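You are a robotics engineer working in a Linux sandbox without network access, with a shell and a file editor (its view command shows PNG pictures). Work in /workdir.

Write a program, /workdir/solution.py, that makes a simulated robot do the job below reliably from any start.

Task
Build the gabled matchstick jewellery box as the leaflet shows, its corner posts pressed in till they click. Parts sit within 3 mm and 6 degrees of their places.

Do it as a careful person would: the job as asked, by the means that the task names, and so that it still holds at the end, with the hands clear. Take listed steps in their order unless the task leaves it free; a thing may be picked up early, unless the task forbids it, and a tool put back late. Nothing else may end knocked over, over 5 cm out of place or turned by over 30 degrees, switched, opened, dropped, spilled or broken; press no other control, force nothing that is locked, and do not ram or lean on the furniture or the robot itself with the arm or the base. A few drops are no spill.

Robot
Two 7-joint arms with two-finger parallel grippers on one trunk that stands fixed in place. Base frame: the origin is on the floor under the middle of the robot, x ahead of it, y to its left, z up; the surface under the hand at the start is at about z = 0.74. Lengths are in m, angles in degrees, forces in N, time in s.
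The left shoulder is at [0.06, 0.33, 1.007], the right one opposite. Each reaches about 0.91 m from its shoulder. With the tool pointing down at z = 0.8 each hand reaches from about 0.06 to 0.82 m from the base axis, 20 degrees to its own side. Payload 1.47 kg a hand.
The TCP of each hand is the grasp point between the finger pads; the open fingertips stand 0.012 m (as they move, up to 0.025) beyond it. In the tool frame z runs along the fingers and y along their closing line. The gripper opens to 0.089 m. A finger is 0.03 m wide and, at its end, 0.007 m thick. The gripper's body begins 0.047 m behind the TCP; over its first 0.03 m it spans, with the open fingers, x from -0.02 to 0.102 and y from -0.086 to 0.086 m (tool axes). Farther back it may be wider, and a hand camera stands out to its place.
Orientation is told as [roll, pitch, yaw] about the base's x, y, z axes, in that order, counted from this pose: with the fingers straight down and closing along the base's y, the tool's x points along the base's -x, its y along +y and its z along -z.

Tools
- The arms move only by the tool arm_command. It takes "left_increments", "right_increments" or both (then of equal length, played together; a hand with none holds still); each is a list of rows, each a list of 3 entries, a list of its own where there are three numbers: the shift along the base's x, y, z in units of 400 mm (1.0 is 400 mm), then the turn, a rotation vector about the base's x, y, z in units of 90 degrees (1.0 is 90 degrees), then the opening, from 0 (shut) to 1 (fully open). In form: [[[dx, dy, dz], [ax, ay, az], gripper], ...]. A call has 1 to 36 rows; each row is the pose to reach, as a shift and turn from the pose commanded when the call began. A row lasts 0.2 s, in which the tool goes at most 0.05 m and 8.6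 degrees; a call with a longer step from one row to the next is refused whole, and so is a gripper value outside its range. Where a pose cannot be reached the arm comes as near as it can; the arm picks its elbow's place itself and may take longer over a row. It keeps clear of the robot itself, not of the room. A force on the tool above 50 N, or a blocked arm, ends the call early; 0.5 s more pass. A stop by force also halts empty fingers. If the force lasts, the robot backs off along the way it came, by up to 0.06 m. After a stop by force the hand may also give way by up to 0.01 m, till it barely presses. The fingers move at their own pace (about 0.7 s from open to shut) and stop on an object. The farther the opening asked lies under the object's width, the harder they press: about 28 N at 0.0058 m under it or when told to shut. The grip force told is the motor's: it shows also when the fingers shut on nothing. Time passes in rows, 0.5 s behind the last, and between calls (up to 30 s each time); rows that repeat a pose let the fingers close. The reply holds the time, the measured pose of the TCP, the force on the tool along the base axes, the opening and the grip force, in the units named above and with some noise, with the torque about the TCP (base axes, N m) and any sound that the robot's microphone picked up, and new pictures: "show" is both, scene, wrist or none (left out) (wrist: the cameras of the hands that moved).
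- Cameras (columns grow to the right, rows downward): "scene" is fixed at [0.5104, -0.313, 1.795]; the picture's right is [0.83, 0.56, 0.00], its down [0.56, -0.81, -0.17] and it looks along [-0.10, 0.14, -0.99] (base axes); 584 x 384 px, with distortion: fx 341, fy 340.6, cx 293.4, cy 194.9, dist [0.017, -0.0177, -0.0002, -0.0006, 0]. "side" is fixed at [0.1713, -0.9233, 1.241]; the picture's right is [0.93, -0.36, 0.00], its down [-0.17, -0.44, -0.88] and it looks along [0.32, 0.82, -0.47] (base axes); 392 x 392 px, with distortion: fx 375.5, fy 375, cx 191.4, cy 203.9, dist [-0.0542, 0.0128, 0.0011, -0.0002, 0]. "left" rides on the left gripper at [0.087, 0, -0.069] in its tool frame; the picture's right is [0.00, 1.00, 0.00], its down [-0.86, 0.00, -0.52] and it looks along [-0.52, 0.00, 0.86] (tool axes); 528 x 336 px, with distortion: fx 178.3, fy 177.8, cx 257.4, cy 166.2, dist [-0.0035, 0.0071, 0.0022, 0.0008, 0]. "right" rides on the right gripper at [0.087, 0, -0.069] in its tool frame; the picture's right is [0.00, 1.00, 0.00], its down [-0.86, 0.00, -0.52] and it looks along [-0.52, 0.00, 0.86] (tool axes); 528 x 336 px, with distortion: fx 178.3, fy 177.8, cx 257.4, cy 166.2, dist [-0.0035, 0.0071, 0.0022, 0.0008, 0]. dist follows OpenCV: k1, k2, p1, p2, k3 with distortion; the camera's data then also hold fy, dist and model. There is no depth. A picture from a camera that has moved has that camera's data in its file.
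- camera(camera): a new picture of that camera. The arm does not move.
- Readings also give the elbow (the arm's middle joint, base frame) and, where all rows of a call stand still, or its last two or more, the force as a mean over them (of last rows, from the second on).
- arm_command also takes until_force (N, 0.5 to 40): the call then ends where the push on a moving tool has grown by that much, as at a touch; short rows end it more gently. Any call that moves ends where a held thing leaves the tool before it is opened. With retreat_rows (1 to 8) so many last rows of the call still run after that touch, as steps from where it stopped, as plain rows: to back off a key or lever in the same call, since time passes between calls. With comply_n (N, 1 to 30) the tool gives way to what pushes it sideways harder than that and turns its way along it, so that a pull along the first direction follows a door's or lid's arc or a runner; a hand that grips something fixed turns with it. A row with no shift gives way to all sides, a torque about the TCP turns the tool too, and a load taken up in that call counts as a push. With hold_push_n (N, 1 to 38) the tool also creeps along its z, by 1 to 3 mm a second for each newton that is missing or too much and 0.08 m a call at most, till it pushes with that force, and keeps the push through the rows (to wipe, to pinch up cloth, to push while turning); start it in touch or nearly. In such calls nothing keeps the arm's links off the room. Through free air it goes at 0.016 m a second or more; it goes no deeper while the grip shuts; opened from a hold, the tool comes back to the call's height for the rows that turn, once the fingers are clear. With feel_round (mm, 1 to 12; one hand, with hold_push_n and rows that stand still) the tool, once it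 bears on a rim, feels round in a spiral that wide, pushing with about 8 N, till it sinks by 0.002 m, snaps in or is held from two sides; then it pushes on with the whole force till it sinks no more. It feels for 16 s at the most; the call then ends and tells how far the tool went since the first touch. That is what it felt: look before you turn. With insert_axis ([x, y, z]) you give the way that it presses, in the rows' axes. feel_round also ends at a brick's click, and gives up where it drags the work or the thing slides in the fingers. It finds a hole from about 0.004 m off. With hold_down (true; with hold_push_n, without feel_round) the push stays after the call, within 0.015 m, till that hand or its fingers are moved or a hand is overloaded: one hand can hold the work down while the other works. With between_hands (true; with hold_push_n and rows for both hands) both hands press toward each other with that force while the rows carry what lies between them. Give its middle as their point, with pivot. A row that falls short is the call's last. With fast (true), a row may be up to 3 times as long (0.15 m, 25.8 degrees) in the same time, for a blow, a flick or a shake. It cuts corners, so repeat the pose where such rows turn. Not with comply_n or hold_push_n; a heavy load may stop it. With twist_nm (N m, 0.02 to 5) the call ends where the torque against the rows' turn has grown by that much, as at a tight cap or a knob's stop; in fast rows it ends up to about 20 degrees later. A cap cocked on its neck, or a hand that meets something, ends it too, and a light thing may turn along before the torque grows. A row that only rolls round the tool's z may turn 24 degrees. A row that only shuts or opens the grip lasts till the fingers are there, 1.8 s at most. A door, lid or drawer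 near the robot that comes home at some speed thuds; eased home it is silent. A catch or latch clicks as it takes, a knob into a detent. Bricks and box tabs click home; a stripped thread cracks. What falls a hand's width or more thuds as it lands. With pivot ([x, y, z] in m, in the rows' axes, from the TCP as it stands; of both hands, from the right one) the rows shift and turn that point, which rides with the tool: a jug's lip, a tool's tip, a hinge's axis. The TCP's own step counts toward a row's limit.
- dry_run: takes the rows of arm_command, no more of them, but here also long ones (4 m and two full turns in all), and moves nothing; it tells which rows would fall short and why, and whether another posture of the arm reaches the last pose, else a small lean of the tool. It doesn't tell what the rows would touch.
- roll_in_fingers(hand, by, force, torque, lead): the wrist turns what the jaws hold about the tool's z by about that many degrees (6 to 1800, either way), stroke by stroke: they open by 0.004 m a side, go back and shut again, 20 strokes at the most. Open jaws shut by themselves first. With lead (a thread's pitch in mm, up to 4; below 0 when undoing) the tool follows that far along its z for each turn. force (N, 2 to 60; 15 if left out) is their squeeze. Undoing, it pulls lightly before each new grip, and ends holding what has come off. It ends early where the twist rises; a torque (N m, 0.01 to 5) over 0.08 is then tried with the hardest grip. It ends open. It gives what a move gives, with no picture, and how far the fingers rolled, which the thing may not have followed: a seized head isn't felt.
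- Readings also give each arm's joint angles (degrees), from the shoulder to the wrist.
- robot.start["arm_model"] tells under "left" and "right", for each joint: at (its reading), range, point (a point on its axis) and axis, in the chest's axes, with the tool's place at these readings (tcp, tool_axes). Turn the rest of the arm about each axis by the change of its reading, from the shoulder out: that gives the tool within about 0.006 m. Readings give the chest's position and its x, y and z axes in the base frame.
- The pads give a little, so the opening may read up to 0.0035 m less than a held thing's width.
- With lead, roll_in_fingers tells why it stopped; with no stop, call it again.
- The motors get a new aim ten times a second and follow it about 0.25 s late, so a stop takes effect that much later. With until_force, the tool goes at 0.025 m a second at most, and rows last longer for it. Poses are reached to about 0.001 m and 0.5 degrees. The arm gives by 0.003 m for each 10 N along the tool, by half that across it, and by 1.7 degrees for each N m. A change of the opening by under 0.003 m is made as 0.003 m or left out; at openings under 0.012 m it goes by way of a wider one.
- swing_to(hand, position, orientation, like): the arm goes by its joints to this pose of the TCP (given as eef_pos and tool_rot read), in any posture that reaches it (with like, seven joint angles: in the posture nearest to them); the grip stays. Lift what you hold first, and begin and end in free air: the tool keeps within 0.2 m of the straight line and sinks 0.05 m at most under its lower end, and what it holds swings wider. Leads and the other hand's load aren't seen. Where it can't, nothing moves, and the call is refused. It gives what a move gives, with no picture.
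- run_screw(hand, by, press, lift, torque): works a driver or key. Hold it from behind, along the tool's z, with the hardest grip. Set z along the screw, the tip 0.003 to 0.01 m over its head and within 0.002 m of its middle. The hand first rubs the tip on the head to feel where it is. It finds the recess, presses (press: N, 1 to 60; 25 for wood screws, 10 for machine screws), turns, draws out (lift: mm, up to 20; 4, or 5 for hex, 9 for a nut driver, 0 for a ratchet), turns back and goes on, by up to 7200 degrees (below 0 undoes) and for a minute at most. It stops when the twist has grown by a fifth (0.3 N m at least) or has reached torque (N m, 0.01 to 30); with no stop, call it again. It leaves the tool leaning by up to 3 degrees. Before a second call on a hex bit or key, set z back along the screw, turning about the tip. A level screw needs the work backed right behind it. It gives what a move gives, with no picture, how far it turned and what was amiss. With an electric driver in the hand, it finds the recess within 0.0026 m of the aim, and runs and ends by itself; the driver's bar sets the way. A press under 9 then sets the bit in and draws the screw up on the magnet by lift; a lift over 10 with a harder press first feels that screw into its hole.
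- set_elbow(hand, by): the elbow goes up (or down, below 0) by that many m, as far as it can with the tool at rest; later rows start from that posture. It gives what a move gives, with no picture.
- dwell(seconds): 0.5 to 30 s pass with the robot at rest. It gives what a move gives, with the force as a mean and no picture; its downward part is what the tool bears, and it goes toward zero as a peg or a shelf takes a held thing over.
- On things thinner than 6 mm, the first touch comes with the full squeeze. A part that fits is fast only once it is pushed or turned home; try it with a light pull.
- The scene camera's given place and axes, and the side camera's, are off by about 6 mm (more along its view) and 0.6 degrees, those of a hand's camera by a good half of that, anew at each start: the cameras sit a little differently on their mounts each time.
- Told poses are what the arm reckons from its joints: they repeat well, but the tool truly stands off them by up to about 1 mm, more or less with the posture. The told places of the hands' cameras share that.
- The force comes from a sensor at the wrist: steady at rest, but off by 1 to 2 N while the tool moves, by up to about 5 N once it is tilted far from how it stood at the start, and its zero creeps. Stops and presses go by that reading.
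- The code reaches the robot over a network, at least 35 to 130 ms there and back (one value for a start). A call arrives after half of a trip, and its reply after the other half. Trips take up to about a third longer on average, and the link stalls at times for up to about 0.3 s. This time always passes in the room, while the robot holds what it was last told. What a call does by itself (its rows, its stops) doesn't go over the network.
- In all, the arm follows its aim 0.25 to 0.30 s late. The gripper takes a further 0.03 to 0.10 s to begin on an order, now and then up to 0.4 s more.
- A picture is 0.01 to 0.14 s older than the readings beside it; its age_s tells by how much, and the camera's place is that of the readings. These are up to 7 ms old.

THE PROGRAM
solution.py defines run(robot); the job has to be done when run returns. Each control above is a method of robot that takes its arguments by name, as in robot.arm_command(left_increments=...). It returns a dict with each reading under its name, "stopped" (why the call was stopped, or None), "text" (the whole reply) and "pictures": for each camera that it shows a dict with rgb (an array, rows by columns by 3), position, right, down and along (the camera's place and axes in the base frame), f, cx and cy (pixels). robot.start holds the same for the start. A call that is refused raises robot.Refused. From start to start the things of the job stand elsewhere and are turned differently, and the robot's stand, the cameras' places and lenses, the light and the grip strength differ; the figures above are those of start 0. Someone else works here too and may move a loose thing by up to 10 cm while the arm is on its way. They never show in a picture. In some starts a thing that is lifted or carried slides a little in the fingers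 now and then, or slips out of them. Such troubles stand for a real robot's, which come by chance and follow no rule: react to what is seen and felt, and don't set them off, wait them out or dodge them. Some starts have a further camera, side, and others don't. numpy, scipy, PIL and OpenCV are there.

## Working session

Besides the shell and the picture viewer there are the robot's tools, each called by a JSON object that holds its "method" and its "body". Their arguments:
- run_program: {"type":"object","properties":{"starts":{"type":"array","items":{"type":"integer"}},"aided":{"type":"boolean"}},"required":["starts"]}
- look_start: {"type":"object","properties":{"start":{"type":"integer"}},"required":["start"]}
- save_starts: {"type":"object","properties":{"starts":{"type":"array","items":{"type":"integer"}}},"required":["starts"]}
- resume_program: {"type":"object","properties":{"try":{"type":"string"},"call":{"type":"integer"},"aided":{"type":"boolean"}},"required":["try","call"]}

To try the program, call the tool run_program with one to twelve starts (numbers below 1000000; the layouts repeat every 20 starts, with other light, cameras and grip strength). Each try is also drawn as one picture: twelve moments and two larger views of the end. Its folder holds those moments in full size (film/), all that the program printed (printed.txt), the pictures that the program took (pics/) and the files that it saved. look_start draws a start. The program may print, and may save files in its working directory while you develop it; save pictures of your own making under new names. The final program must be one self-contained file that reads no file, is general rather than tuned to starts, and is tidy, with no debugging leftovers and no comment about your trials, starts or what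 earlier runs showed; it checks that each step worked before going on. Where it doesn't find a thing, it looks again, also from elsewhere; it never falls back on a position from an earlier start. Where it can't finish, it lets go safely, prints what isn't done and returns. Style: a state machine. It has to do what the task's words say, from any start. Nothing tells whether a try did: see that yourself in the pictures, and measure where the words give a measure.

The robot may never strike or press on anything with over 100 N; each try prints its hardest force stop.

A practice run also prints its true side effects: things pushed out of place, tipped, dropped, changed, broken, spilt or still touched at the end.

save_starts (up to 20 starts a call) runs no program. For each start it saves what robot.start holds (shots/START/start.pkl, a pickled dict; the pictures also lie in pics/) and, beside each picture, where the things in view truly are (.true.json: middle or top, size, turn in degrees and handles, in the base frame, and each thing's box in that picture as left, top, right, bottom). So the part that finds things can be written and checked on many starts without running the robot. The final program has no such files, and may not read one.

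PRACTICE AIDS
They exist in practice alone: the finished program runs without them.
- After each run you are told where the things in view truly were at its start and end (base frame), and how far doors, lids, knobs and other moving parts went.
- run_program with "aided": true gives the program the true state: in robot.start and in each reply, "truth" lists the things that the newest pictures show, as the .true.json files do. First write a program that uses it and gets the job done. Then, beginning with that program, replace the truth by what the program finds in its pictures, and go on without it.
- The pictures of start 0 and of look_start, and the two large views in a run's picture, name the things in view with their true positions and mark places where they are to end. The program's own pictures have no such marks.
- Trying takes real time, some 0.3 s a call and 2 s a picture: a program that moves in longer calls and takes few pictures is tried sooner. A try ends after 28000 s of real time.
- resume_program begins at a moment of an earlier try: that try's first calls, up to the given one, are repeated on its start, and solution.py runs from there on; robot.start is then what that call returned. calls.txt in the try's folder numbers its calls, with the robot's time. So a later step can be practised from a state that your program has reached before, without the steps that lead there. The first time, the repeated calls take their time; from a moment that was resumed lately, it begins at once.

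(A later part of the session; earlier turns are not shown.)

```bash
cd /workdir && cat src/30_vision.py src/35_finding.py
```

```text
# --------------------------------------------------------------------------
# Pictures: drawing the models, matching their edges, fitting poses.
# --------------------------------------------------------------------------

CONTRAST = np.array([[1.0, -1.0, 0.0], [0.3, 0.3, -0.6], [0.15, 0.15, 0.15]], np.float32)
PROFILE = np.arange(-11, 12) * 0.5
WINDOW = slice(4, 18)


class View:
    """A picture with its camera. Pixel places are those of an ideal pinhole, from the axis."""

    def __init__(self, picture, mount=np.eye(4)):
        axes = np.column_stack([picture[k] for k in ("right", "down", "along")])
        self.told = pose(np.array(picture["position"]) * 1000, Rotation.from_matrix(axes).as_matrix())
        self.pose = self.told @ mount
        self.rgb = np.asarray(picture["rgb"], np.float32)
        self.f = float(picture["f"])
        self.scale = np.array([self.f, picture.get("fy", self.f)])
        self.centre = np.array([picture["cx"], picture["cy"]], float)
        self.dist = np.array(picture.get("dist", np.zeros(5)), float)
        self.hands = []

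    @property
    def eye(self):
        return self.pose[:3, 3]

    def project(self, points):
        local = (points - self.eye) @ self.pose[:3, :3]
        depth = local[..., 2]
        return self.f * local[..., :2] / np.maximum(depth, 1.0)[..., None], depth

    def rays(self, places):
        return np.concatenate([places / self.f, np.ones_like(places[..., :1])], -1) @ self.pose[:3, :3].T

    def pixels(self, places):
        x, y = places[..., 0] / self.f, places[..., 1] / self.f
        k1, k2, p1, p2, k3 = self.dist
        r2 = np.minimum(x * x + y * y, 4.0)
        radial = 1 + r2 * (k1 + r2 * (k2 + r2 * k3))
        bent = np.stack([x * radial + 2 * p1 * x * y + p2 * (r2 + 2 * x * x),
                         y * radial + p1 * (r2 + 2 * y * y) + 2 * p2 * x * y], -1)
        return bent * self.scale + self.centre

    def inside(self, places, margin=0.0):
        pixels = self.pixels(places)
        return np.all((pixels > margin) & (pixels < np.array(self.rgb.shape[1::-1]) - 1 - margin), -1)

    def colours(self, places):
        """Colours at a two-dimensional array of places."""
        return cv2.remap(self.rgb, self.pixels(places).astype(np.float32), None, cv2.INTER_CUBIC,
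                         borderMode=cv2.BORDER_REPLICATE)


def draw(view, places, bodies):
    """What the models put at these places: colour, depth, index of the body and paint."""
    flat = places.reshape(-1, 2)
    rays = view.rays(flat)
    depth = np.full(len(flat), np.inf)
    owner = np.full(len(flat), -1)
    paint = np.full(len(flat), NOTHING)
    upward = np.zeros(len(flat))
    order = np.argsort(flat[:, 0])
    columns = flat[order, 0]
    for index, body in enumerate(bodies):
        rotation = body.pose[:3, :3]
        eye = (view.eye - body.pose[:3, 3]) @ rotation
        shape = body.shape
        spots, depths = view.project(carry(body.pose, shape.corners))
        lows, highs = np.minimum.reduceat(spots, shape.starts), np.maximum.reduceat(spots, shape.starts)
        cut = np.minimum.reduceat(depths, shape.starts) < 1
        lows[cut], highs[cut] = -np.inf, np.inf
        begins, ends = np.searchsorted(columns, lows[:, 0]), np.searchsorted(columns, highs[:, 0])
        for k in np.flatnonzero((ends > begins) & (np.maximum.reduceat(depths, shape.starts) > 1)):
            chosen = order[begins[k]:ends[k]]
            rows = flat[chosen, 1]
            chosen = chosen[(rows >= lows[k, 1]) & (rows <= highs[k, 1])]
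            if not len(chosen):
                continue
            solid = shape.solids[k]
            normals = solid.normals @ rotation.T
            slope = normals @ rays[chosen].T
            meet = (solid.offsets - solid.normals @ eye)[:, None] / np.where(slope == 0, 1e-12, slope)
            entries = np.where(slope < 0, meet, -np.inf)
            entry = entries.max(0)
            hit = (entry < np.where(slope < 0, np.inf, meet).min(0)) & (entry > 0) & (entry < depth[chosen])
            chosen = chosen[hit]
            depth[chosen], owner[chosen], paint[chosen] = entry[hit], index, solid.paint
            upward[chosen] = normals[entries[:, hit].argmax(0), 2]
    light = np.clip(upward, 0, 1)[:, None]
    points = view.eye + rays * np.minimum(depth, 2000)[:, None]
    shadow = sum(np.exp(-np.sum((points - carry(hand.pose, -10 * EZ)) ** 2, 1) / 42 ** 2) for hand in view.hands)
    sky = 1 - 0.85 * np.clip(shadow, 0, 1)[..., None]
    colour = (light * sky * LIT[paint] + (1 - light) * (0.6 + 0.4 * sky) * SHADED[paint]).astype(np.float32)
    size = places.shape[:-1]
    return colour.reshape(size + (3,)), depth.reshape(size), owner.reshape(size), paint.reshape(size)


def edge_samples(view, body, spacing):
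    """Points along the edges of a body that face the camera, about evenly spread in the picture."""
    shape = body.shape
    eye = carry(inverse(body.pose), view.eye)
    facing = shape.edge_normals @ eye > shape.edge_offsets
    usable = np.where(shape.edge_smooth, facing[:, 0] != facing[:, 1], facing.any(1))
    ends = carry(body.pose, shape.edge_ends)
    middles = carry(body.pose, shape.edge_ends.mean(1))
    lengths = np.linalg.norm(ends[:, 1] - ends[:, 0], axis=1)
    pitch = spacing * np.maximum(np.linalg.norm(middles - view.eye, axis=1), 60) / view.f
    counts = np.maximum(np.round(lengths / pitch), 1).astype(int) * usable
    edge = np.repeat(np.arange(len(counts)), counts)
    share = (np.arange(len(edge)) - np.repeat(np.cumsum(counts) - counts, counts) + 0.5) / counts[edge]
    along = ends[edge, 1] - ends[edge, 0]
    points = ends[edge, 0] + share[:, None] * along
    places, depth = view.project(points)
    tangent = view.project(points + unit(along) * 0.1)[0] - places
    keep = (depth > 15) & view.inside(places, 6) & (np.linalg.norm(tangent, axis=1) * depth / view.f > 0.025)
    return edge[keep], share[keep], points[keep], places[keep], depth[keep], unit(tangent[keep])


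def match_edges(view, body, bodies, reach, spacing):
    """Finds the body's edges in the picture, up to `reach` pixels from where they are expected."""
    edge, share, points, places, depth, tangent = edge_samples(view, body, spacing)
    keep = draw(view, places, bodies)[1] > depth - 0.7
    edge, share, points, places, tangent = [a[keep] for a in (edge, share, points, places, tangent)]
    if not len(edge):
        return None
    normal = tangent[:, ::-1] * (1, -1)
    colour, _, owner, paint = draw(view, places[:, None] + (PROFILE[:, None] + 0.25) * normal[:, None], bodies)
    line = body.shape.edge_line[edge]
    colour[line, 10:12] += GRID_LINE
    expected = cv2.GaussianBlur(colour, (9, 1), 2.0, borderType=cv2.BORDER_REPLICATE) @ CONTRAST.T
    expected = np.diff(expected, axis=1)[:, WINDOW] * np.hanning(16)[1:-1, None] ** 0.5
    strength = np.linalg.norm(expected, axis=(1, 2))
    own_step = np.linalg.norm((colour[:, 11] - colour[:, 10]) @ CONTRAST.T, axis=1)
    keep = np.where(line, (paint == GREEN).all(1), own_step > 14) & (paint[:, WINDOW] != HAND).all(1)
    keep &= (owner[:, 10:12] == bodies.index(body)).any(1)
    edge, share, points, places, tangent, normal, expected, strength, line = [
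        a[keep] for a in (edge, share, points, places, tangent, normal, expected, strength, line)]
    if not len(edge):
        return None
    half = int(reach * 2)
    across = (np.arange(-7 - half, 8 + half)[:, None] * 0.5 + 0.25) * normal[:, None]
    seen = np.mean([view.colours(places[:, None] + across + t * tangent[:, None]) for t in (-1.3, 0, 1.3)], 0)
    slopes = np.lib.stride_tricks.sliding_window_view(np.diff(seen @ CONTRAST.T, axis=1), 14, axis=1)
    response = np.einsum("nsck,nkc->ns", slopes, expected) / strength[:, None]
    energy = np.sqrt(np.einsum("nsck,k->ns", slopes ** 2, np.hanning(16)[1:-1]))
    likeness = response / np.hypot(energy, np.where(line, 0.5, 0.15 * strength + 1.0)[:, None])
    peak = (response[:, 1:-1] >= response[:, :-2]) & (response[:, 1:-1] > response[:, 2:])
    nearness = 1 - 0.15 * (np.arange(1 - half, half) / half) ** 2
    merit = np.where(peak, likeness[:, 1:-1] * nearness, -1)
    rows, best = np.arange(len(edge)), merit.argmax(1) + 1
    before, top, after = [response[rows, best + k] for k in (-1, 0, 1)]
    shift = (best - half + 0.5 * (before - after) / np.minimum(before - 2 * top + after, -1e-6)) * 0.5
    weight = np.clip((merit.max(1) - 0.5) / 0.35, 0, 1)
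    shift[weight == 0] = 0
    return dict(view=view, body=body, edge=edge, share=share, points=carry(inverse(body.pose), points),
                normal=normal, target=np.sum(places * normal, 1) + shift, weight=weight)


def misfit(match):
    """Distances in pixels between the model's edges and those found, and their slopes by a world shift."""
    view = match["view"]
    points = carry(match["body"].pose, match["points"])
    places, depth = view.project(points)
    along = np.sum(places * match["normal"], 1)
    slope = np.c_[view.f * match["normal"], -along] / depth[:, None] @ view.pose[:3, :3].T
    return along - match["target"], slope, points


class Unknown:
    """A rigid move of some bodies or views, in the axes of a frame, with its expected spread."""

    def __init__(self, movers, spread, frame=None):
        self.movers = movers
        self.frames = [m.pose.copy() if frame is None else frame.copy() for m in movers]
        self.spread = np.array(spread, float)
        self.step = np.zeros(6)
        self.error = self.spread.copy()

    def slopes(self, match, slope, points):
        result = np.zeros((len(points), 6))
        for mover, frame in zip(self.movers, self.frames):
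            if mover is match["body"] or mover is match["view"]:
                moment = np.cross(points - carry(frame, self.step[:3]), slope) * np.pi / 180
                result += np.c_[slope @ frame[:3, :3], moment @ frame[:3, :3]] * (1 if mover is match["body"] else -1)
        return result

    def advance(self, change):
        before = twist(self.step)
        self.step = np.r_[self.step[:3] + change[:3], turn_of(turn(change[3:]) @ before[:3, :3])]
        for mover, frame in zip(self.movers, self.frames):
            mover.pose = trued(frame @ twist(self.step) @ inverse(before) @ inverse(frame) @ mover.pose)


def adjust(matches, unknowns, scale):
    """Moves the unknowns till the matched edges fit; `scale` is the misfit in pixels that counts as stray."""
    for tolerance in scale * np.array([2.0, 1.4, 1.0, 1.0]):
        spread = np.concatenate([u.spread for u in unknowns])
        normal = np.diag(spread ** -2.0)
        pull = np.concatenate([u.step for u in unknowns]) / spread ** 2
        for match in matches:
            residual, slope, points = misfit(match)
            jacobian = np.hstack([u.slopes(match, slope, points) for u in unknowns])
            crowd = np.bincount(match["edge"])[match["edge"]]
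            weight = match["weight"] / (1 + (residual / tolerance) ** 2) ** 2 / (0.4 ** 2 + crowd * 0.12 ** 2)
            normal += jacobian.T @ (jacobian * weight[:, None])
            pull += jacobian.T @ (residual * weight)
        covariance = np.linalg.inv(normal)
        for unknown, change, error in zip(unknowns, np.split(-covariance @ pull, len(unknowns)),
                                          np.split(np.sqrt(np.diag(covariance)), len(unknowns))):
            unknown.advance(change)
            unknown.error = error


def fit(views, targets, bodies, unknowns, reaches, settled=()):
    """Fits the unknowns to the edges of the targets and to matches made before; returns the last matches."""
    matches = []
    for reach in reaches:
        matches = [match_edges(view, body, bodies + view.hands, reach, body.shape.spacing)
                   for view in views for body in targets]
        matches = [m for m in matches if m is not None]
        adjust(matches + list(settled), unknowns, 0.3 * reach)
    return matches


def support(matches, body):
    """The share and the number of the body's edge samples that lie on edges in the pictures."""
    good = [(m["weight"] > 0.3) & (np.abs(misfit(m)[0]) < 0.9) for m in matches if m["body"] is body]
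    good = np.concatenate(good) if good else np.zeros(0, bool)
    return good.sum() / max(len(good), 1), int(good.sum())




def evidence(matches, body):
    """The number of the body's edge samples that were found, less a part of those that were not."""
    share, count = support(matches, body)
    return count - 0.45 * count * (1 / share - 1) if count else -np.inf
# --------------------------------------------------------------------------
# Finding parts: several pictures vote on what fills each small cube of space.
# --------------------------------------------------------------------------

WOODEN, REDDISH, BLUISH, BARE = range(4)
TINT = np.full(len(LIT), WOODEN)
TINT[[RED, VELVET]], TINT[BLUE], TINT[[NOTHING, TABLE, GREEN]] = REDDISH, BLUISH, BARE
FLAT, FREE = np.array([3, 3, 0.1, 0.05, 0.05, 6]), np.array([3, 3, 3, 6, 6, 6])


def tints(rgb):
    """How much each pixel looks like wood, red, blue, or the bare mat or table."""
    def ramp(value, low, high):
        return np.clip((value - low) / (high - low), 0, 1)

    r, g, b = np.moveaxis(rgb, -1, 0)
    warm = ramp((r - b) / (r + b + 10), 0.1, 0.18) * ramp(r - g, -6, 4)
    red = warm * ramp((r - 2 * g + b) / (r + 20), 0.08, 0.35)
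    blue = ramp((b - np.maximum(r, g)) / (b + 15), 0.1, 0.3)
    return np.stack([warm - red, red, blue, (1 - np.maximum(warm, blue)) * ramp(g, 12, 24)], -1)


class Stance:
    """A way for a kind of part to lie, with points that tell it: on its marks, its wood, inside it and around it."""

    def __init__(self, kind, rest, racked):
        def some(points, count):
            return points[random.permutation(len(points))[:count]] @ rest

        self.kind, self.rest, self.racked = kind, rest, racked
        self.period = max(360 / np.sum(kind.likes[:, :3, :3] @ rest[2] @ rest[2] > 0.99), 180 * self.racked)
        solids = kind.solids + (kind.rack.solids if self.racked else [])
        corners = np.vstack([s.corners for s in solids]) @ rest.T
        low, high = corners.min(0), corners.max(0)
        self.foot, self.radius = low[2], np.linalg.norm(high[:2] - low[:2]) / 2
        xs, ys = [np.arange(low[k], high[k], 0.7) for k in (0, 1)]
        tops = np.array([s.tops(pose(rotation=rest), xs, ys) for s in solids])
        surface = np.dstack([*np.meshgrid(xs, ys, indexing="ij"), tops.max(0) - 0.7])
        tint = np.where(np.isfinite(surface[..., 2]), TINT[[s.paint for s in solids]][tops.argmax(0)], BARE)
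        mark = BLUISH if (tint == BLUISH).any() else REDDISH
        random = np.random.default_rng(0)
        cloud = random.uniform(np.r_[low[:2] - 9, low[2] + 2], np.r_[high[:2] + 9, high[2] + 2], (8000, 3))
        outside = np.min([(cloud @ rest @ s.normals.T - s.offsets).max(1) for s in solids], 0)
        hull = ConvexHull(kind.corners).equations
        around = (outside > 4) & (outside < 9) & ((cloud @ rest @ hull[:, :3].T + hull[:, 3]).max(1) > 3)
        self.probes = [(mark, some(surface[tint == mark], 50)), (WOODEN, some(surface[tint == WOODEN], 40)),
                       (BARE, some(cloud[outside < 0], 60)), (BARE, some(cloud[around], 70))]

    def score(self, mean):
        """How well the part is borne out, from 0 to 1, given the mean of a tint over some of its points."""
        mark, wood, inside, around = [mean(tint, points) if len(points) else 0.6 for tint, points in self.probes]
        return (0.3 + 0.7 * np.sqrt(mark)) * (0.4 + 0.6 * wood) * (1 - inside) ** 2 * (0.2 + 0.8 * around)


@functools.cache
def stances(kind, effort):
    """The ways to look for a part: as it is laid out, also on its other sides, or leaning on something."""
    usual = [Stance(kind, kind.rests[0], kind.rack is not None)]
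    if effort == 0:
        return usual + [Stance(kind, rest, False) for rest in kind.rests[1:] if kind is FINIAL]
    if effort == 1:
        return usual + [Stance(kind, rest, False) for rest in kind.rests[kind.rack is None:]]
    seen, leaning = [rest[2] for rest in kind.rests], []
    for rest, tilt in itertools.product(kind.rests, np.vstack([np.outer((30, -30, 60, -60), axis) for axis in (EX, EY)])):
        rotation = turn(tilt) @ rest
        if (kind.likes[:, :3, :3] @ rotation[2] @ np.transpose(seen)).max() < 0.95:
            seen.append(rotation[2])
            leaning.append(Stance(kind, rotation, False))
    return leaning


class Volume:
    """A block of cubes; each has its mean tints over the views, and how bare it looks in the barest."""

    CELL = 2.0

    def __init__(self, views, low, high):
        self.low = np.array(low, float)
        self.size = np.ceil((high - self.low) / self.CELL).astype(int)
        sums = np.zeros((self.size[2], self.size[1], self.size[0], 4), np.float32)
        bare = np.zeros(sums.shape[:-1], np.float32)
        for view in views:
            places = np.stack(np.meshgrid(*[np.arange(n) for n in view.rgb.shape[1::-1]]), -1) - view.centre
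            hands = cv2.dilate((draw(view, places[::4, ::4], view.hands)[2] >= 0).astype(np.uint8), np.ones((3, 3)))
            clear = view.inside(places) & (np.kron(hands, np.ones((4, 4)))[:len(places), :places.shape[1]] == 0)
            tint = tints(view.colours(places))
            weight = clear * np.maximum(-unit(view.rays(places))[..., 2] - 0.4, 0)
            votes = (np.dstack([tint[..., :BARE], np.ones_like(weight)]) * weight[..., None]).astype(np.float32)
            barest = cv2.erode((tint[..., BARE] * (weight > 0)).astype(np.float32), np.ones((3, 3)))
            lens = np.array([[view.f, 0, view.centre[0]], [0, view.f, view.centre[1]], [0, 0, 1]]) @ view.pose[:3, :3].T
            for k in range(self.size[2]):
                layer = lens @ np.column_stack([EX * self.CELL, EY * self.CELL,
                                                self.low + EZ * k * self.CELL - view.eye])
                warp = dict(M=layer, dsize=tuple(self.size[:2]), flags=cv2.INTER_LINEAR | cv2.WARP_INVERSE_MAP)
                sums[k] += cv2.warpPerspective(votes, **warp)
                np.maximum(bare[k], cv2.warpPerspective(barest, **warp), out=bare[k])
        bare[sums[..., BARE] == 0] = 1
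        sums /= np.maximum(sums[..., BARE:], 0.4)
        sums[..., BARE] = bare
        self.cubes = np.ascontiguousarray(np.moveaxis(sums, -1, 0))

    def at(self, tint, points):
        index = np.clip(((points - self.low) / self.CELL + 0.5).astype(np.int32), 0, self.size - 1)
        return self.cubes[tint][index[..., 2], index[..., 1], index[..., 0]]

    def claim(self, body):
        """Takes a known body out of the vote."""
        first = np.clip((body.corners.min(0) - 6 - self.low) // self.CELL, 0, self.size).astype(int)
        last = np.clip((body.corners.max(0) + 8 - self.low) // self.CELL, 0, self.size).astype(int)
        index = np.mgrid[first[0]:last[0], first[1]:last[1], first[2]:last[2]].reshape(3, -1).T
        x, y, z = index[body.shape.holds(carry(inverse(body.pose), self.low + index * self.CELL), 2.5)].T
        self.cubes[:BARE, z, y, x] = 0
        self.cubes[BARE, z, y, x] = np.maximum(self.cubes[BARE, z, y, x], 0.7)

    def guesses(self, stance, levels, count):
        """The best poses of a part that lies flat on one of these levels, by trying every place and turn."""
        @functools.cache
        def layer(tint, k):
            sheet = self.cubes[tint, np.clip(k, 0, self.size[2] - 1)]
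            sheet = sheet if tint == BARE else cv2.dilate(sheet, np.ones((3, 3)))
            return np.pad(sheet[::2, ::2], rim, constant_values=tint == BARE)

        def mean(tint, points):
            offsets = np.round(((points - middle) @ rotation.T + EZ * (height - self.low[2])) / self.CELL / (2, 2, 1))
            total = np.zeros((rows, columns), np.float32)
            for x, y, z in offsets.astype(int) + (rim, rim, 0):
                total += layer(tint, z)[y:y + rows, x:x + columns]
            return total / len(points)

        middle = stance.kind.middle
        rim = int(stance.radius / self.CELL / 2) + 8
        columns, rows = (self.size[:2] + 1) // 2
        peaks = []
        for level, yaw in itertools.product(levels, np.arange(0, stance.period, min(250 / stance.radius, 20))):
            rotation, height = turn(EZ * yaw) @ stance.rest, level - stance.foot + stance.rest[2] @ middle
            scores = stance.score(mean)
            for y, x in np.argwhere((scores == cv2.dilate(scores, np.ones((5, 5)))) & (scores > 0.08)):
                centre = np.r_[self.low[:2] + np.array([x, y]) * 2 * self.CELL, height]
                peaks.append((scores[y, x], Part(stance.kind, pose(centre - rotation @ middle, rotation))))
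        chosen = []
        for _, part in sorted(peaks, key=lambda peak: -peak[0])[:600]:
            if len(chosen) < count and not any(same(part, other, 12, 25) for other in chosen):
                chosen.append(part)
        return chosen

    def improve(self, stance, frame, freedom):
        """Climbs from a guess by random steps; returns the score and the pose."""
        random = np.random.default_rng(0)
        middle = stance.kind.middle
        scale = (freedom > 1) * np.repeat([1, 60 / stance.radius], 3)
        for size in np.repeat([3.0, 2.0, 1.2, 0.7], 3):
            steps = random.normal(size=(100, 6)) * size * scale * (random.random((100, 6)) < 0.6)
            steps[0] = 0
            poses = np.tile(np.eye(4), (len(steps), 1, 1))
            poses[:, :3, :3] = Rotation.from_rotvec(steps[:, 3:], degrees=True).as_matrix() @ frame[:3, :3]
            poses[:, :3, 3] = carry(frame, middle) + steps[:, :3] - poses[:, :3, :3] @ middle
            sunk = np.maximum(TABLE_HEIGHT - carry_all(poses, stance.kind.corners)[..., 2].min(1), 0)
            scores = stance.score(lambda tint, points: self.at(tint, carry_all(poses, points)).mean(1)) - 0.03 * sunk
            frame = poses[scores.argmax()]
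        return scores.max(), frame


def astray(part, frame):
    """Distance and angle between a part and a pose, whichever of its like sides it shows."""
    cosine = (np.einsum("kab,ab->k", (part.pose @ part.kind.likes)[:, :3, :3], frame[:3, :3]).max() - 1) / 2
    return np.linalg.norm(part.middle - carry(frame, part.kind.middle)), np.degrees(np.arccos(min(cosine, 1)))


def same(part, other, distance, angle):
    return all(np.array(astray(part, other.pose)) < (distance, angle))


def overlap(part, other):
    """Whether a good share of the part would lie inside the other body."""
    return other.shape.holds(carry(inverse(other.pose) @ part.pose, part.shape.core)).mean() > 0.15


def confirm(views, bodies, scene, spread, reaches):
    """Fits some bodies, as one, to their edges in the views; returns the share of the first one's edges found."""
    middle = bodies[0].middle
    nearest = sorted(views, key=lambda view: np.linalg.norm(view.eye - middle))[:5]
    others = [body for body in scene if body not in bodies]
    matches = fit(nearest, bodies, others + bodies, [Unknown(bodies, spread, pose(middle))], reaches)
    share, count = support(matches, bodies[0])
    return share * min(count / 20, 1)


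def gain(views, part, scene):
    """How much better the colours in the views are explained with the part than without it."""
    points = carry(part.pose, part.shape.core)
    gains = []
    for view in views:
        places, depth = view.project(points)
        places = places[(depth > 0) & view.inside(places)]
        if len(places):
            _, _, owner, paint = draw(view, places, [part] + scene + view.hands)
            before = draw(view, places, scene)[3]
            seen, rows = tints(view.colours(places[None])[0]), np.flatnonzero(owner == 0)
            gains += list(seen[rows, TINT[paint[rows]]] - seen[rows, TINT[before[rows]]])
    return np.sum(gains) / max(len(gains), 1)


def find(kind, count, volume, views, scene, levels, effort):
    """Up to `count` parts of a kind that are not yet in the scene, each followed by its rack if it has one."""
    tried = []
    for stance in stances(kind, effort):
        guesses = volume.guesses(stance, [BOARD_HEIGHT] if stance.racked else levels, 2 * count + 3)
        freedoms = [FLAT] if stance.racked else [FREE] if effort > 1 else [FLAT, FREE]
        for guess, freedom in itertools.product(guesses, freedoms):
            score, frame = volume.improve(stance, guess.pose, freedom)
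            bodies = [Part(kind, frame)] + [Body(kind.rack, frame) for _ in range(stance.racked)]
            if score > 0.1 and not any(same(bodies[0], other[0], 2, 5) for _, other in tried):
                share = confirm(views, bodies, scene, freedom, (4, 3, 2, 1.5))
                better = gain(views, bodies[0], scene)
                merit = (share - 0.06 * (freedom is FREE)) * (0.3 + better)
                if share > 0.5 and merit > 0.2:
                    tried.append((merit, bodies))
                TRACE(kind, score, share, better, bodies[0])
    found = []
    for _, bodies in sorted(tried, key=lambda entry: -entry[0]):
        if len(found) < count and not any(overlap(bodies[0], other) for other in scene + sum(found, [])):
            found.append(bodies)
    return found
```

```bash
cd /workdir && cat src/40_arm.py src/45_space.py
```

```text
# --------------------------------------------------------------------------
# The arms.
# --------------------------------------------------------------------------

DOWNWARD = np.diag([-1.0, 1.0, -1.0])
FULL_OPENING = 89.0
FIRM, SLID = np.array([0.6, 0.8, 0.4, 0.3, 0.4, 0.4]), np.array([1.5, 0.8, 1.5, 0.3, 1.5, 0.4])


class Hitch(Exception):
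    """A step did not go as planned."""


class Lost(Hitch):
    """The board is not where it was thought to be."""


def pointing(yaw, lean=0.0):
    """Tool axes: straight down, leant about the closing line, then turned about the vertical."""
    return turn(EZ * yaw) @ turn(EY * lean) @ DOWNWARD


class Gripper(Shape):
    """The gripper at one opening, in the tool's frame."""

    def __init__(self, width):
        half = width / 2
        self.tip = tip = np.sqrt(55 ** 2 - (half - 9) ** 2) - 30
        link = np.array([(4, -40), (13, -22), (48, -66), (48, -80), (4, -62)]) + (half, tip)
        fingers = mirrored([box(16, (half, half + 7), (tip - 8, tip), HAND),
                            box(16, (half, half + 13), (tip - 40, tip - 8), HAND)], 1)
        palm = [[(x, y, z), (-x, y, z), (-x, -y, z), (x, -y, z)] for x, y, z in ((20, 50, -47), (38, 55, -85))]
        bulk = mirrored([prism(link, 0, (-12, 12), HAND)], 1)
        bulk += [Solid(*palm, HAND), box(38, 55, (-150, -85), HAND), box((-58, -35), 15, (-122, -80), HAND)]
        camera = prism([(37, -130), (37, -114), (80, -62), (108, -76), (100, -100)], 1, (-14, 14), HAND)
        super().__init__(fingers + bulk + [camera])
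        self.from_camera = Shape(fingers + bulk)
        self.tips = np.array([(x, side * y, tip - rise) for x in (-16, -8, 0, 8, 16) for side in (1, -1)
                              for y, rise in ((half, 0), (half + 7, 0), (half + 13, 8))])
        self.fingers = np.vstack([s.skin(5) for s in fingers])
        self.bulk = np.vstack([s.skin(12) for s in bulk + [camera]])


@functools.cache
def gripper_at(width):
    return Gripper(width)


def gripper(width):
    return gripper_at(round(float(np.clip(width, 0, FULL_OPENING))))


class Chain:
    """Kinematics of one arm, for many postures at once."""

    def __init__(self, start, name):
        model = start["arm_model"][name]
        chest = pose(np.array(start["chest position"]) * 1000, np.array(start["chest axes"]).T)
        self.at = np.array(model["at"])
        self.limits = np.array(model["range"])
        self.points = carry(chest, np.array(model["point"]) * 1000)
        self.axes = unit(np.array(model["axis"]) @ chest[:3, :3].T)
        self.tool = chest @ pose(np.array(model["tcp"]) * 1000,
                                 Rotation.from_matrix(np.array(model["tool_axes"]).T).as_matrix())
        self.shoulder = self.points[0]

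    def forward(self, joints):
        """Tool poses, and points and axes of the joints."""
        joints = np.atleast_2d(joints)
        turns = Rotation.from_rotvec(((joints - self.at)[..., None] * self.axes).reshape(-1, 3), degrees=True)
        links = np.tile(np.eye(4), (len(joints), 7, 1, 1))
        links[..., :3, :3] = turns.as_matrix().reshape(-1, 7, 3, 3)
        links[..., :3, 3] = self.points - np.einsum("njab,jb->nja", links[..., :3, :3], self.points)
        for j in range(1, 7):
            links[:, j] = links[:, j - 1] @ links[:, j]
        points = np.einsum("njab,jb->nja", links[..., :3, :3], self.points) + links[..., :3, 3]
        return links[:, 6] @ self.tool, points, np.einsum("njab,jb->nja", links[..., :3, :3], self.axes)

    def solve(self, tools, seeds=None, rounds=30):
        """Joints near the seeds (else with the elbow up) for these tool poses, and whether they reach them."""
        tools = np.reshape(tools, (-1, 4, 4))
        if seeds is None:
            toward = tools[:, :3, 3] - 250 * tools[:, :3, 2] - self.shoulder
            joints = np.tile([0.0, 25.0, 0.0, 100.0, 0.0, 55.0, 0.0], (len(tools), 1))
            joints[:, 0] = np.degrees(np.arctan2(toward[:, 1], toward[:, 0])) * self.axes[0, 2]
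            now, _, axes = self.forward(joints)
            side = np.cross(now[:, :3, 1], tools[:, :3, 1])
            joints[:, 6] = np.degrees(np.arctan2(np.sum(side * axes[:, 6], 1),
                                                 np.sum(now[:, :3, 1] * tools[:, :3, 1], 1)))
            freedom = np.array([1, 1, 0.05, 1, 1, 1, 1])
        else:
            joints = np.array(np.broadcast_to(seeds, (len(tools), 7)), float)
            freedom = np.ones(7)
        for _ in range(rounds):
            now, points, axes = self.forward(joints)
            missing = Rotation.from_matrix(tools[:, :3, :3] @ now[:, :3, :3].transpose(0, 2, 1)).as_rotvec()
            error = np.c_[tools[:, :3, 3] - now[:, :3, 3], 300 * missing]
            size = np.linalg.norm(error, axis=1)
            if size.max() < 0.05:
                break
            slopes = np.concatenate([np.cross(axes, now[:, None, :3, 3] - points), 300 * axes], 2) * freedom[:, None]
            damped = slopes.transpose(0, 2, 1) @ slopes + 60 * np.eye(6)
            change = (slopes @ np.linalg.solve(damped, error[..., None]))[..., 0] * freedom
            joints += np.degrees(change * np.minimum(1, 0.35 / (np.abs(change).max(1, keepdims=True) + 1e-9)))
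        if seeds is None:
            joints[:, 6] = (joints[:, 6] + 180) % 360 - 180
        return joints, size < 0.5

    def room(self, joints):
        """Degrees left before the nearest joint limit or the stretched elbow."""
        joints = np.atleast_2d(joints)
        to_limits = np.minimum(joints - self.limits[:, 0], self.limits[:, 1] - joints).min(1)
        return np.minimum(to_limits, joints[:, 3] - 23)

    def balls(self, joints, width):
        """Centres and radii of balls that enclose the gripper and, in the last twelve, the arm."""
        tools, points, _ = self.forward(joints)
        solids = gripper(width).solids
        links = [np.linspace(points[:, a], points[:, b], 4, axis=1) for a, b in ((1, 3), (3, 5), (5, 6))]
        return (np.concatenate([carry_all(tools, np.array([s.middle for s in solids]))] + links, 1),
                np.r_[[s.radius for s in solids], [90] * 6, 80, 75, 75, 65, 55, 50])


class Hand:
    """One arm with its gripper and camera.

    tool:    the pose that the robot reports; aim is the one it was last told
    mount:   how the camera truly sits, from its told place
    shift:   takes reported poses to where the camera last saw them to be
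    in_hand: the pose of the load in the tool's frame; it is expected within `doubt` of `gripped`
    """

    def __init__(self, robot, name):
        self.robot, self.name = robot, name
        self.chain = Chain(robot.start, name)
        self.mount, self.shift = np.eye(4), np.eye(4)
        self.clicks = 0
        self.read(robot.start)
        self.aim = self.tool.copy()
        self.opening = self.width
        self.camera = inverse(self.tool) @ View(robot.start["pictures"][name]).told
        self.side = np.sign(self.chain.shoulder[1])
        self.load = self.in_hand = self.gripped = self.doubt = self.load_width = None
        self.tare()

    def read(self, reply):
        def reading(key):
            return np.array(reply[f"{self.name}_{key}"], float)

        axes = Rotation.from_euler("xyz", reading("tool_rot"), degrees=True).as_matrix() @ DOWNWARD
        self.tool = pose(reading("eef_pos") * 1000, axes)
        self.joints = reading("joint angles")
        self.wrench = np.r_[reading("contact_force"), reading("moment")]
        self.width = float(reading("width")) * 1000
        self.clicks += "snap" in reply["text"] or "click" in reply["text"]
        self.reply = reply

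    def tare(self):
        self.zero = self.wrench

    @property
    def force(self):
        return (self.wrench - self.zero)[:3]

    @property
    def touching(self):
        return self.force[2] > 1.2 or np.linalg.norm((self.wrench - self.zero)[3:]) > 0.12

    @property
    def seen(self):
        return self.shift @ self.tool

    def tool_for(self, frame):
        """The pose to tell the robot for the load to be at this one."""
        return inverse(self.shift) @ frame @ inverse(self.in_hand)

    def outline(self):
        """Points on the gripper and on what it holds, in the tool's frame."""
        points = [gripper(self.width).fingers[::4], gripper(self.width).bulk]
        if self.load:
            points.append(carry(self.in_hand, self.load.shape.skin))
        return np.vstack(points)

    def glide(self, *goals, opening=None, stride=40.0, rest=0, **options):
        """Moves the tool straight through the goals; False if one of the options stopped it."""
        if opening is not None:
            self.opening = float(np.clip(opening, 0, FULL_OPENING))
        path, here = [], self.aim
        for goal in goals or [self.aim]:
            shift, spin = goal[:3, 3] - here[:3, 3], turn_of(goal[:3, :3] @ here[:3, :3].T)
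            count = max(int(np.ceil(max(np.linalg.norm(shift) / stride, np.linalg.norm(spin) / 8.0))), 1)
            path += [pose(here[:3, 3] + shift * s, turn(spin * s) @ here[:3, :3])
                     for s in np.arange(1, count + 1) / count]
            here = goal
        path += path[-1:] * rest
        while path:
            spins = np.array([turn_of(p[:3, :3] @ self.aim[:3, :3].T) for p in path[:36]])
            wide = np.flatnonzero(np.linalg.norm(spins, axis=1) > 160)
            count = wide[0] if len(wide) else len(spins)
            rows = [[((p[:3, 3] - self.aim[:3, 3]) / 400).tolist(), (spin / 90).tolist(), self.opening / FULL_OPENING]
                    for p, spin in zip(path[:count], spins)]
            self.read(self.robot.arm_command(**{self.name + "_increments": rows}, **options))
            self.aim, path = path[count - 1], path[count:]
            if self.reply["stopped"] or "out of reach" in self.reply["text"]:
                self.aim = self.tool.copy()
                self.check_load()
                if not (options and self.reply["stopped"]):
                    raise Hitch(f"the {self.name} hand did not get where it was sent")
                return False
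        self.check_load()
        return True

    @property
    def holding(self):
        return self.load is not None and abs(self.width - self.load_width) < 2.5

    def check_load(self):
        if self.load and (not self.holding or "left the tool" in self.reply["text"]):
            raise Hitch(f"the {self.load.kind.name} has left the fingers")

    def hold(self, part, plan, doubt):
        """Shuts the fingers on the part; they centre it and square it between them."""
        self.glide(opening=0, rest=2)
        if abs(self.width - plan.width) > 2.5:
            self.set_opening(plan.pick_opening)
            raise Hitch(f"the fingers did not close on the {part.kind.name}")
        slide = step_of(inverse(self.seen) @ part.pose @ plan.grip) * (1, 0, 1, 0, 1, 0)
        self.gripped = self.in_hand = twist(slide) @ inverse(plan.grip)
        self.load, self.load_width, self.doubt = part, self.width, doubt

    def let_go(self, opening):
        self.load.pose = self.seen @ self.in_hand
        self.load = None
        self.glide(opening=max(opening, 14), rest=1)

    def swing(self, goal, joints):
        """Goes to the goal by the joints."""
        angles = Rotation.from_matrix(goal[:3, :3] @ DOWNWARD).as_euler("xyz", degrees=True)
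        self.read(self.robot.swing_to(hand=self.name, position=(goal[:3, 3] / 1000).tolist(),
                                      orientation=angles.tolist(), like=joints.tolist()))
        self.aim = self.tool.copy() if self.reply["stopped"] else goal
        self.check_load()
        if self.reply["stopped"]:
            raise Hitch(f"the {self.name} hand was stopped on its way")

    def settle(self):
        self.read(self.robot.dwell(seconds=0.5))

    def set_opening(self, opening):
        if abs(opening - self.opening) > 1:
            self.glide(opening=opening, rest=1)

    def poise(self, goal):
        """Brings the tool exactly to the goal; only a move of some length, from above, lands that well."""
        corners = carry(self.in_hand, self.load.shape.corners)
        heights = carry(goal, corners)[:, 2]
        lowest = corners[heights < heights.min() + 3]
        for _ in range(4):
            self.glide(raised(goal, 3), goal, rest=1)
            miss = np.abs(carry(self.tool, lowest) - carry(goal, lowest))[:, :2].max()
            if miss < 0.35:
                return
            self.aim = self.aim @ twist(step_of(inverse(self.aim) @ self.tool) * (0.5 if miss < 0.8 else 1))

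    def lower(self, depth, stride, **options):
        """Goes straight down, or up, in rows of this length."""
        return self.glide(raised(self.aim, -depth), stride=stride, **options)

    def bear_down(self, force, rows, **options):
        """Pushes down with a steady force."""
        self.glide(rest=rows - 1, hold_push_n=force, insert_axis=[0, 0, -1], **options)
        self.aim = self.tool.copy()

    def ease(self):
        """Rises till the tool hardly pushes."""
        for _ in range(5):
            if self.force[2] < 2.5:
                return
            self.lower(-self.force[2] / 2.2, 4, rest=1)

    def withdraw(self, height):
        """Rises into free air."""
        self.lower(-height, 8, rest=1)
        self.aim = self.tool.copy()


# --------------------------------------------------------------------------
# Free space.
# --------------------------------------------------------------------------

class Relief:
    """Heights of the things on the table, on a grid of 1 mm."""

    ORIGIN, SIZE = np.array([100, -750]), np.array([1000, 1500])

    def __init__(self, bodies, ground=None):
        self.heights = ground.heights.copy() if ground else np.full(self.SIZE, TABLE_HEIGHT, np.float32)
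        self.widened = {}
        for body in bodies:
            for solid in body.shape.solids:
                corners = carry(body.pose, solid.corners)[:, :2] - self.ORIGIN
                first, last = np.clip([corners.min(0), corners.max(0) + 2], 0, self.SIZE).astype(int)
                patch = self.heights[first[0]:last[0], first[1]:last[1]]
                xs, ys = [self.ORIGIN[k] + np.arange(first[k], last[k]) for k in (0, 1)]
                patch[:] = np.maximum(patch, solid.tops(body.pose, xs, ys))

    def flooded(self, level):
        result = Relief([], self)
        np.maximum(result.heights, level, out=result.heights)
        return result

    def levels(self, centre, reach):
        """The heights round a spot that offer the most room to lie on."""
        first, last = np.clip([centre[:2] - reach - self.ORIGIN, centre[:2] + reach - self.ORIGIN], 0, self.SIZE).astype(int)
        heights = self.heights[first[0]:last[0], first[1]:last[1]].ravel()
        levels = [TABLE_HEIGHT, BOARD_HEIGHT]
        for _ in range(4):
            heights = heights[np.abs(heights[:, None] - levels).min(1) > 3.5]
            if len(heights) > 800:
                levels.append(float(np.bincount(np.round(heights).astype(int)).argmax()))
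        return levels

    def headroom(self, points, margin):
        """How far each point is above everything that lies within the margin beside it."""
        if margin not in self.widened:
            form = cv2.MORPH_ELLIPSE if margin < 10 else cv2.MORPH_RECT
            self.widened[margin] = cv2.dilate(self.heights, cv2.getStructuringElement(form, (2 * margin + 1,) * 2))
        index = np.clip((points[..., :2] - self.ORIGIN + 0.5).astype(np.int32), 0, self.SIZE - 1)
        return points[..., 2] - self.widened[margin][index[..., 0], index[..., 1]]

    def under(self, frames, points, margin):
        """The least headroom of a set of points, at each of many poses."""
        chunks = np.array_split(frames, 1 + len(frames) * len(points) // 300000)
        return np.concatenate([self.headroom(carry_all(chunk, points), margin).min(1) for chunk in chunks])

    def under_arm(self, chain, joints):
        centres, radii = chain.balls(joints, 0)
        return (self.headroom(centres[:, -12:], 45) - radii[-12:]).min(1)


def apart(one, other):
    """The least gap between an arm's balls, in each of its postures, and the other arm's in all of theirs."""
    centres = other[0].reshape(-1, 3)
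    distances = np.linalg.norm(one[0][:, :, None] - centres, axis=-1)
    return (distances - one[1][:, None] - np.tile(other[1], len(other[0]))).min((1, 2))


def route(hand, other, relief, goal, joints):
    """Poses and postures, over the things and clear of the other arm, between which the arm can swing."""
    chain, outline = hand.chain, hand.outline()
    relief = relief.flooded(BOARD_HEIGHT + 30)
    obstacle = other.chain.balls(other.joints, other.width)
    ends, seeds = np.array([hand.tool, goal]), np.array([hand.joints, joints])
    needed = np.maximum(14 - relief.under(ends, outline, 12), 0)
    lifts = sorted(itertools.product((0, 25, 50, 80, 120, 170), repeat=3), key=lambda h: h[0] + h[1] + 1.5 * h[2])
    lifts = np.array(lifts) + np.r_[needed, 0]
    tops = [np.array([raised(end, h) for h in lifts[:, k]]) for k, end in enumerate(ends)]
    (first, leaves), (last, arrives) = [chain.solve(top, seed) for top, seed in zip(tops, seeds)]
    halfway = np.array([raised(tool, h) for tool, h in zip(chain.forward((first + last) / 2)[0], lifts[:, 2])])
    middle, passes = chain.solve(halfway, (first + last) / 2)
    for k in np.flatnonzero(leaves & arrives & passes):
        stops = [first[k], middle[k], last[k]]
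        path = np.vstack([np.linspace(a, b, int(np.abs(b - a).max() / 1.5) + 2) for a, b in zip(stops, stops[1:])])
        whole = np.vstack([np.linspace(seeds[0], first[k], 4)[1:], path[::3], np.linspace(last[k], seeds[1], 4)])
        if (chain.room(np.array(stops)).min() > 0 and relief.under(chain.forward(path)[0], outline, 12).min() > 10
                and relief.under_arm(chain, path).min() > 0
                and apart(chain.balls(whole, hand.width), obstacle).min() > 0):
            direct = lifts[k, 2] == 0 and np.abs(last[k] - first[k]).max() < 70
            return [(tops[0][k], first[k])] + [(halfway[k], middle[k])] * (not direct) + [(tops[1][k], last[k])]
    return None
```

```bash
cd /workdir && cat src/47_grasp.py
```

```text
# --------------------------------------------------------------------------
# Choosing a grip that works both where a part lies and where it is to go.
# --------------------------------------------------------------------------

class Grips:
    """The ways to take a kind of part: tool poses in its frame, with their widths and costs."""

    def __init__(self, kind):
        entries = []
        shifts = np.array(list(itertools.product(range(-12, 13, 3), np.arange(-6, 25, 1.5))))
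        for number, (axis, region, aim) in enumerate(kind.pinches):
            closing, one, two = np.roll(np.eye(3), -axis, 0)
            width = np.ptp(region.corners[:, axis])
            face = aim + np.mgrid[-45:45, -45:45].reshape(2, -1).T @ np.array([one, two])
            face = face[region.holds(face)] - aim
            ample = min(len(face), 400 if width > 52 else 600)
            off_centre = np.linalg.norm((np.array(aim) - kind.pinches[0][2])[:2])
            for angle, flip in itertools.product(range(0, 360, 10), (1, -1)):
                along = turn(closing * angle) @ one
                axes = np.column_stack([np.cross(flip * closing, along), flip * closing, along])
                across, depth = (face @ axes)[:, ::2].T[:, None] - shifts.T[:, :, None]
                pad = (np.abs(across) < 14.5) & (depth < -0.5) & (depth > -33)
                area = pad.sum(1)
                drift = np.linalg.norm(pad @ face / np.maximum(area, 1)[:, None], axis=1)
                cost = 4 * np.log(ample / np.clip(area, 1, ample)) + drift / 6
                cost += np.abs(shifts[:, 0]) / 20 + off_centre / 20 + 4 * (width > 52)
                for k in np.flatnonzero(area > 0.16 * ample):
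                    tool = pose(aim + axes @ (shifts[k, 0], 0, shifts[k, 1] - gripper(width).tip), axes)
                    entries.append((cost[k], tool, width, number * 1000 + (angle + 1) * flip))
        entries.sort(key=lambda entry: entry[0])
        columns = [np.array(column) for column in zip(*entries)]
        free = by_width(columns[2], lambda rows, width: ~kind.holds(
            carry_all(columns[1][rows], gripper(width + 3.5).tips), 1.0).any(1))
        self.costs, self.tools, self.widths, self.groups = [column[free] for column in columns]


grips_of = functools.cache(Grips)


def by_width(widths, test):
    """Runs a test on the rows of each width in turn."""
    passed = np.zeros(len(widths), bool)
    for width in np.unique(widths):
        passed[widths == width] = test(widths == width, width)
    return passed


def upward(kind, frame):
    """The way out for a part at this pose: square to the side that it rests on."""
    ways = np.vstack([(frame @ kind.likes)[:, :3, :3] @ rest[2] for rest in kind.rests])
    best = ways[ways[:, 2].argmax()]
    return best if 0.75 < best[2] < 0.998 else EZ


class Berth:
    """A part at a pose among the other things: which grips leave room for the gripper there, and reach it."""

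    PLAYS = (16, 11, 7)

    def __init__(self, kind, frame, relief, lift, way=EZ):
        self.kind, self.grips, self.frames = kind, grips_of(kind), frame @ kind.likes
        self.around, self.lift, self.way = relief, lift, way
        level = pose(rotation=turn(unit(np.cross(way, EZ)) * np.degrees(np.arccos(way[2]))))
        self.level = placed(*frame[:2, 3], 2 * BOARD_HEIGHT) @ level @ pose(-frame[:3, 3])
        self.alone = Relief([Body(kind, self.level @ frame)])
        self.leans = np.degrees(np.arccos(np.clip(-self.frames[:, 2, :3] @ self.grips.tools[:, :3, 2].T, -1, 1)))
        self.usable = (self.leans < 95) & (np.abs(way @ self.frames[:, :3, :3] @ self.grips.tools[:, :3, 1].T) < 0.32)
        like, grip = np.nonzero(self.usable)
        tools = self.frames[like] @ self.grips.tools[grip]
        self.usable[like, grip] = by_width(self.grips.widths[grip], lambda rows, width: (
            (relief.under(tools[rows], gripper(width + 1).tips, 1) > 1.2)
            & self.clear(tools[rows], gripper(width + 8).tips, 2, 1.2)))

    def clear(self, tools, points, margin, headroom):
        """At which tool poses these points of the gripper stay clear, there and on the way there."""
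        least = self.alone.under(self.level @ tools, points, margin)
        for back in (0, 12, 30) if self.way[2] < 1 else (0,):
            least = np.minimum(least, self.around.under(pose(self.way * back) @ tools, points, margin))
        return least > headroom

    def play(self, tools, widths):
        """How much wider than the part the fingers can be opened at each pose; 0 where they do not fit."""
        plays = np.zeros(len(tools))
        for play in self.PLAYS:
            todo = np.flatnonzero(plays == 0)
            plays[todo] = play * by_width(widths[todo], lambda rows, width: (
                self.clear(tools[todo[rows]], gripper(width + play).fingers, 2, 1)
                & self.clear(tools[todo[rows]], gripper(width + play).bulk, 6, 3)))
        return plays

    def rate(self, hands, chosen, max_lean):
        """For each hand and grip, the cheapest way there: cost, pose of the part, joints and opening."""
        like, grip = np.nonzero(self.usable[:, chosen] & (self.leans[:, chosen] < max_lean))
        grip = chosen[grip]
        tools = self.frames[like] @ self.grips.tools[grip]
        plays = self.play(tools, self.grips.widths[grip])
        costs = (self.leans[like, grip] / 35) ** 2 + (self.PLAYS[0] - plays) / 10
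        ways = {}
        for hand in hands:
            wrists = np.linalg.norm(tools[:, :3, 3] - 250 * tools[:, :3, 2] - hand.chain.shoulder, axis=1)
            rows = np.flatnonzero((plays > 0) & (wrists < 760))
            if not len(rows):
                continue
            joints, good = hand.chain.solve(tools[rows])
            lifted, rises = hand.chain.solve(raised(tools[rows], self.lift), joints, 8)
            room = np.minimum(hand.chain.room(joints), hand.chain.room(lifted))
            good &= rises & (room > 3) & (self.around.under_arm(hand.chain, joints) > 0)
            totals = costs[rows] + (np.maximum(30 - room, 0) / 14) ** 2
            for k in sorted(np.flatnonzero(good), key=lambda k: -totals[k]):
                row = rows[k]
                ways[hand, grip[row]] = (totals[k], self.frames[like[row]], joints[k],
                                         self.grips.widths[grip[row]] + plays[row])
        return ways


class Plan:
    """A hand and a grip, with the part's pose, the joints and the opening at both ends."""

    def __init__(self, hand, grips, index, here, there):
        self.hand, self.grip, self.width = hand, grips.tools[index], grips.widths[index]
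        self.key = (hand.name, grips.groups[index])
        self.cost = grips.costs[index] + here[0] + there[0] + np.abs(here[2] - there[2]).max() / 300
        self.pick, self.pick_joints, self.pick_opening = here[1:]
        self.put, self.put_joints, self.put_opening = there[1:]


def shortlist(berths, max_lean, tries):
    """Of the grips that may suit all these berths, a few from each direction."""
    groups = berths[0].grips.groups
    chosen = np.flatnonzero(np.all([(b.usable & (b.leans < max_lean)).any(0) for b in berths], 0))
    ranks = np.zeros(len(chosen), int)
    for group in np.unique(groups[chosen]):
        rows = groups[chosen] == group
        ranks[rows] = np.arange(rows.sum())
    return chosen[np.isin(ranks, np.arange(tries) * np.arange(2, tries + 2))]


def direct(hands, source, target, banned):
    """The cheapest plan by which one hand takes a part from one berth to another, in a list, or None."""
    for max_lean, tries, enough in ((22, 3, 5), (52, 4, 8), (95, 12, np.inf)):
        here = source.rate(hands, shortlist((source, target), max_lean, tries), max_lean)
        there = target.rate({hand for hand, _ in here}, np.array(sorted({grip for _, grip in here}), int), max_lean)
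        plans = [Plan(hand, source.grips, grip, here[hand, grip], there[hand, grip])
                 for hand, grip in there if (hand, grip) in here]
        best = min((plan for plan in plans if plan.key not in banned), key=lambda plan: plan.cost, default=None)
        if best and best.cost < enough:
            return [best]
    return None


RELAY_PLAY, RELAY_BACK = 18, 140


def stays_clear(tools, width, shape, margin):
    """At which poses an open gripper can come in along its fingers without touching the shape."""
    points = np.vstack([gripper(width + RELAY_PLAY).fingers[::3], gripper(width + RELAY_PLAY).bulk[::2]])
    sweep = np.vstack([points - back * EZ for back in (0, 12, 30, 60)])
    return ~shape.holds(carry_all(tools, sweep), margin).any(1)


def meeting(hands, tools, relief):
    """A pose of a part in the air where both hands reach their grips on it, and their joints; or None."""
    rotations = Rotation.random(1500, random_state=0).as_matrix()
    ease = sum(rotations @ tool[:3, 2] @ unit(np.array([0.35, -0.65 * hand.side, -0.65]))
               for hand, tool in zip(hands, tools))
    middle = np.mean([tool[:3, 3] for tool in tools], 0)
    frames = np.array([pose((x, 0, z) - rotation @ middle, rotation) for z in (900, 980, 1050)
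                       for rotation in rotations[np.argsort(-ease)[:40]] for x in (400, 480)])
    good, near, far = np.ones(len(frames), bool), [], []
    for hand, tool in zip(hands, tools):
        joints, reached = hand.chain.solve(frames @ tool)
        drawn, leaves = hand.chain.solve(frames @ tool @ placed(z=-RELAY_BACK), joints, 12)
        good &= reached & leaves & (np.minimum(hand.chain.room(joints), hand.chain.room(drawn)) > 6)
        good &= (relief.under(frames @ tool, gripper(60).bulk, 12) > 50) & (relief.under_arm(hand.chain, joints) > 0)
        near.append(joints)
        far.append(drawn)
    for k in np.flatnonzero(good):
        close, away = [[hand.chain.balls(q[k], 60) for hand, q in zip(hands, postures)] for postures in (near, far)]
        arms = [(centres[:, -12:], radii[-12:]) for centres, radii in close]
        if all(apart(arms[a], close[b]) > 0 and apart(away[a], close[b]) > 10 for a, b in ((0, 1), (1, 0))):
            return frames[k], near[0][k], near[1][k]
    return None


def relay(hands, source, target, banned):
    """Two plans: one hand picks the part up and holds it out, the other takes it on; or None."""
    kind, grips = source.kind, source.grips
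    here, there = [berth.rate(hands, shortlist([berth], 52, 6), 52) for berth in (source, target)]
    pairs = []
    for giver, first in sorted(here, key=lambda key: here[key][0] + grips.costs[key[1]])[:60]:
        seconds = np.array([grip for hand, grip in there if hand is not giver], int)
        if (giver.name, grips.groups[first]) in banned or not len(seconds):
            continue
        taker = hands[giver is hands[0]]
        grip, width = grips.tools[first], grips.widths[first]
        for like in kind.likes[::1 + len(kind.likes) // 5] if stays_clear(grip[None], width, kind, 0)[0] else ():
            tools = like @ grips.tools[seconds]
            free = by_width(grips.widths[seconds], lambda rows, other: (
                stays_clear(inverse(grip) @ tools[rows], other, gripper(width + RELAY_PLAY / 2), 6)
                & stays_clear(tools[rows], other, kind, 0)))
            pairs += [(here[giver, first][0] + there[taker, second][0] + grips.costs[[first, second]].sum(),
                       giver, taker, first, second, like) for second in seconds[free]]
    for _, giver, taker, first, second, like in sorted(pairs, key=lambda pair: pair[0])[:90:3]:
        met = meeting((giver, taker), (grips.tools[first], like @ grips.tools[second]), source.around)
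        if met:
            held_out = (0, met[0], met[1], grips.widths[first] + RELAY_PLAY)
            taken = (0, met[0] @ like, met[2], grips.widths[second] + RELAY_PLAY)
            return [Plan(giver, grips, first, here[giver, first], held_out),
                    Plan(taker, grips, second, taken, there[taker, second])]
    return None


def free_places(kind, relief):
    """Poses in which a part could be put down on the mat, the usual way up first."""
    radius = np.linalg.norm(kind.high - kind.low) / 2
    room = cv2.distanceTransform((np.abs(relief.heights - BOARD_HEIGHT) < 0.5).astype(np.uint8), cv2.DIST_L2, 5)
    cells = np.argwhere(room[::10, ::10] > 0.55 * radius) * 10
    if not len(cells):
        return
    merit = 8 * np.minimum(room[tuple(cells.T)] - radius, 40) - np.linalg.norm(cells + Relief.ORIGIN - (450, 0), axis=1)
    spot = cells[merit.argmax()] + Relief.ORIGIN
    for rest, yaw in itertools.product(kind.rests[kind.rack is not None:], (0, 90, 180, 270, 45, 135, 225, 315)):
        rotation = turn(EZ * yaw) @ rest
        frame = pose(np.r_[spot - rotation[:2] @ kind.middle, BOARD_HEIGHT - (kind.corners @ rotation[2]).min()], rotation)
        if relief.under(frame[None], kind.skin, 6)[0] > -0.5:
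            yield frame
```

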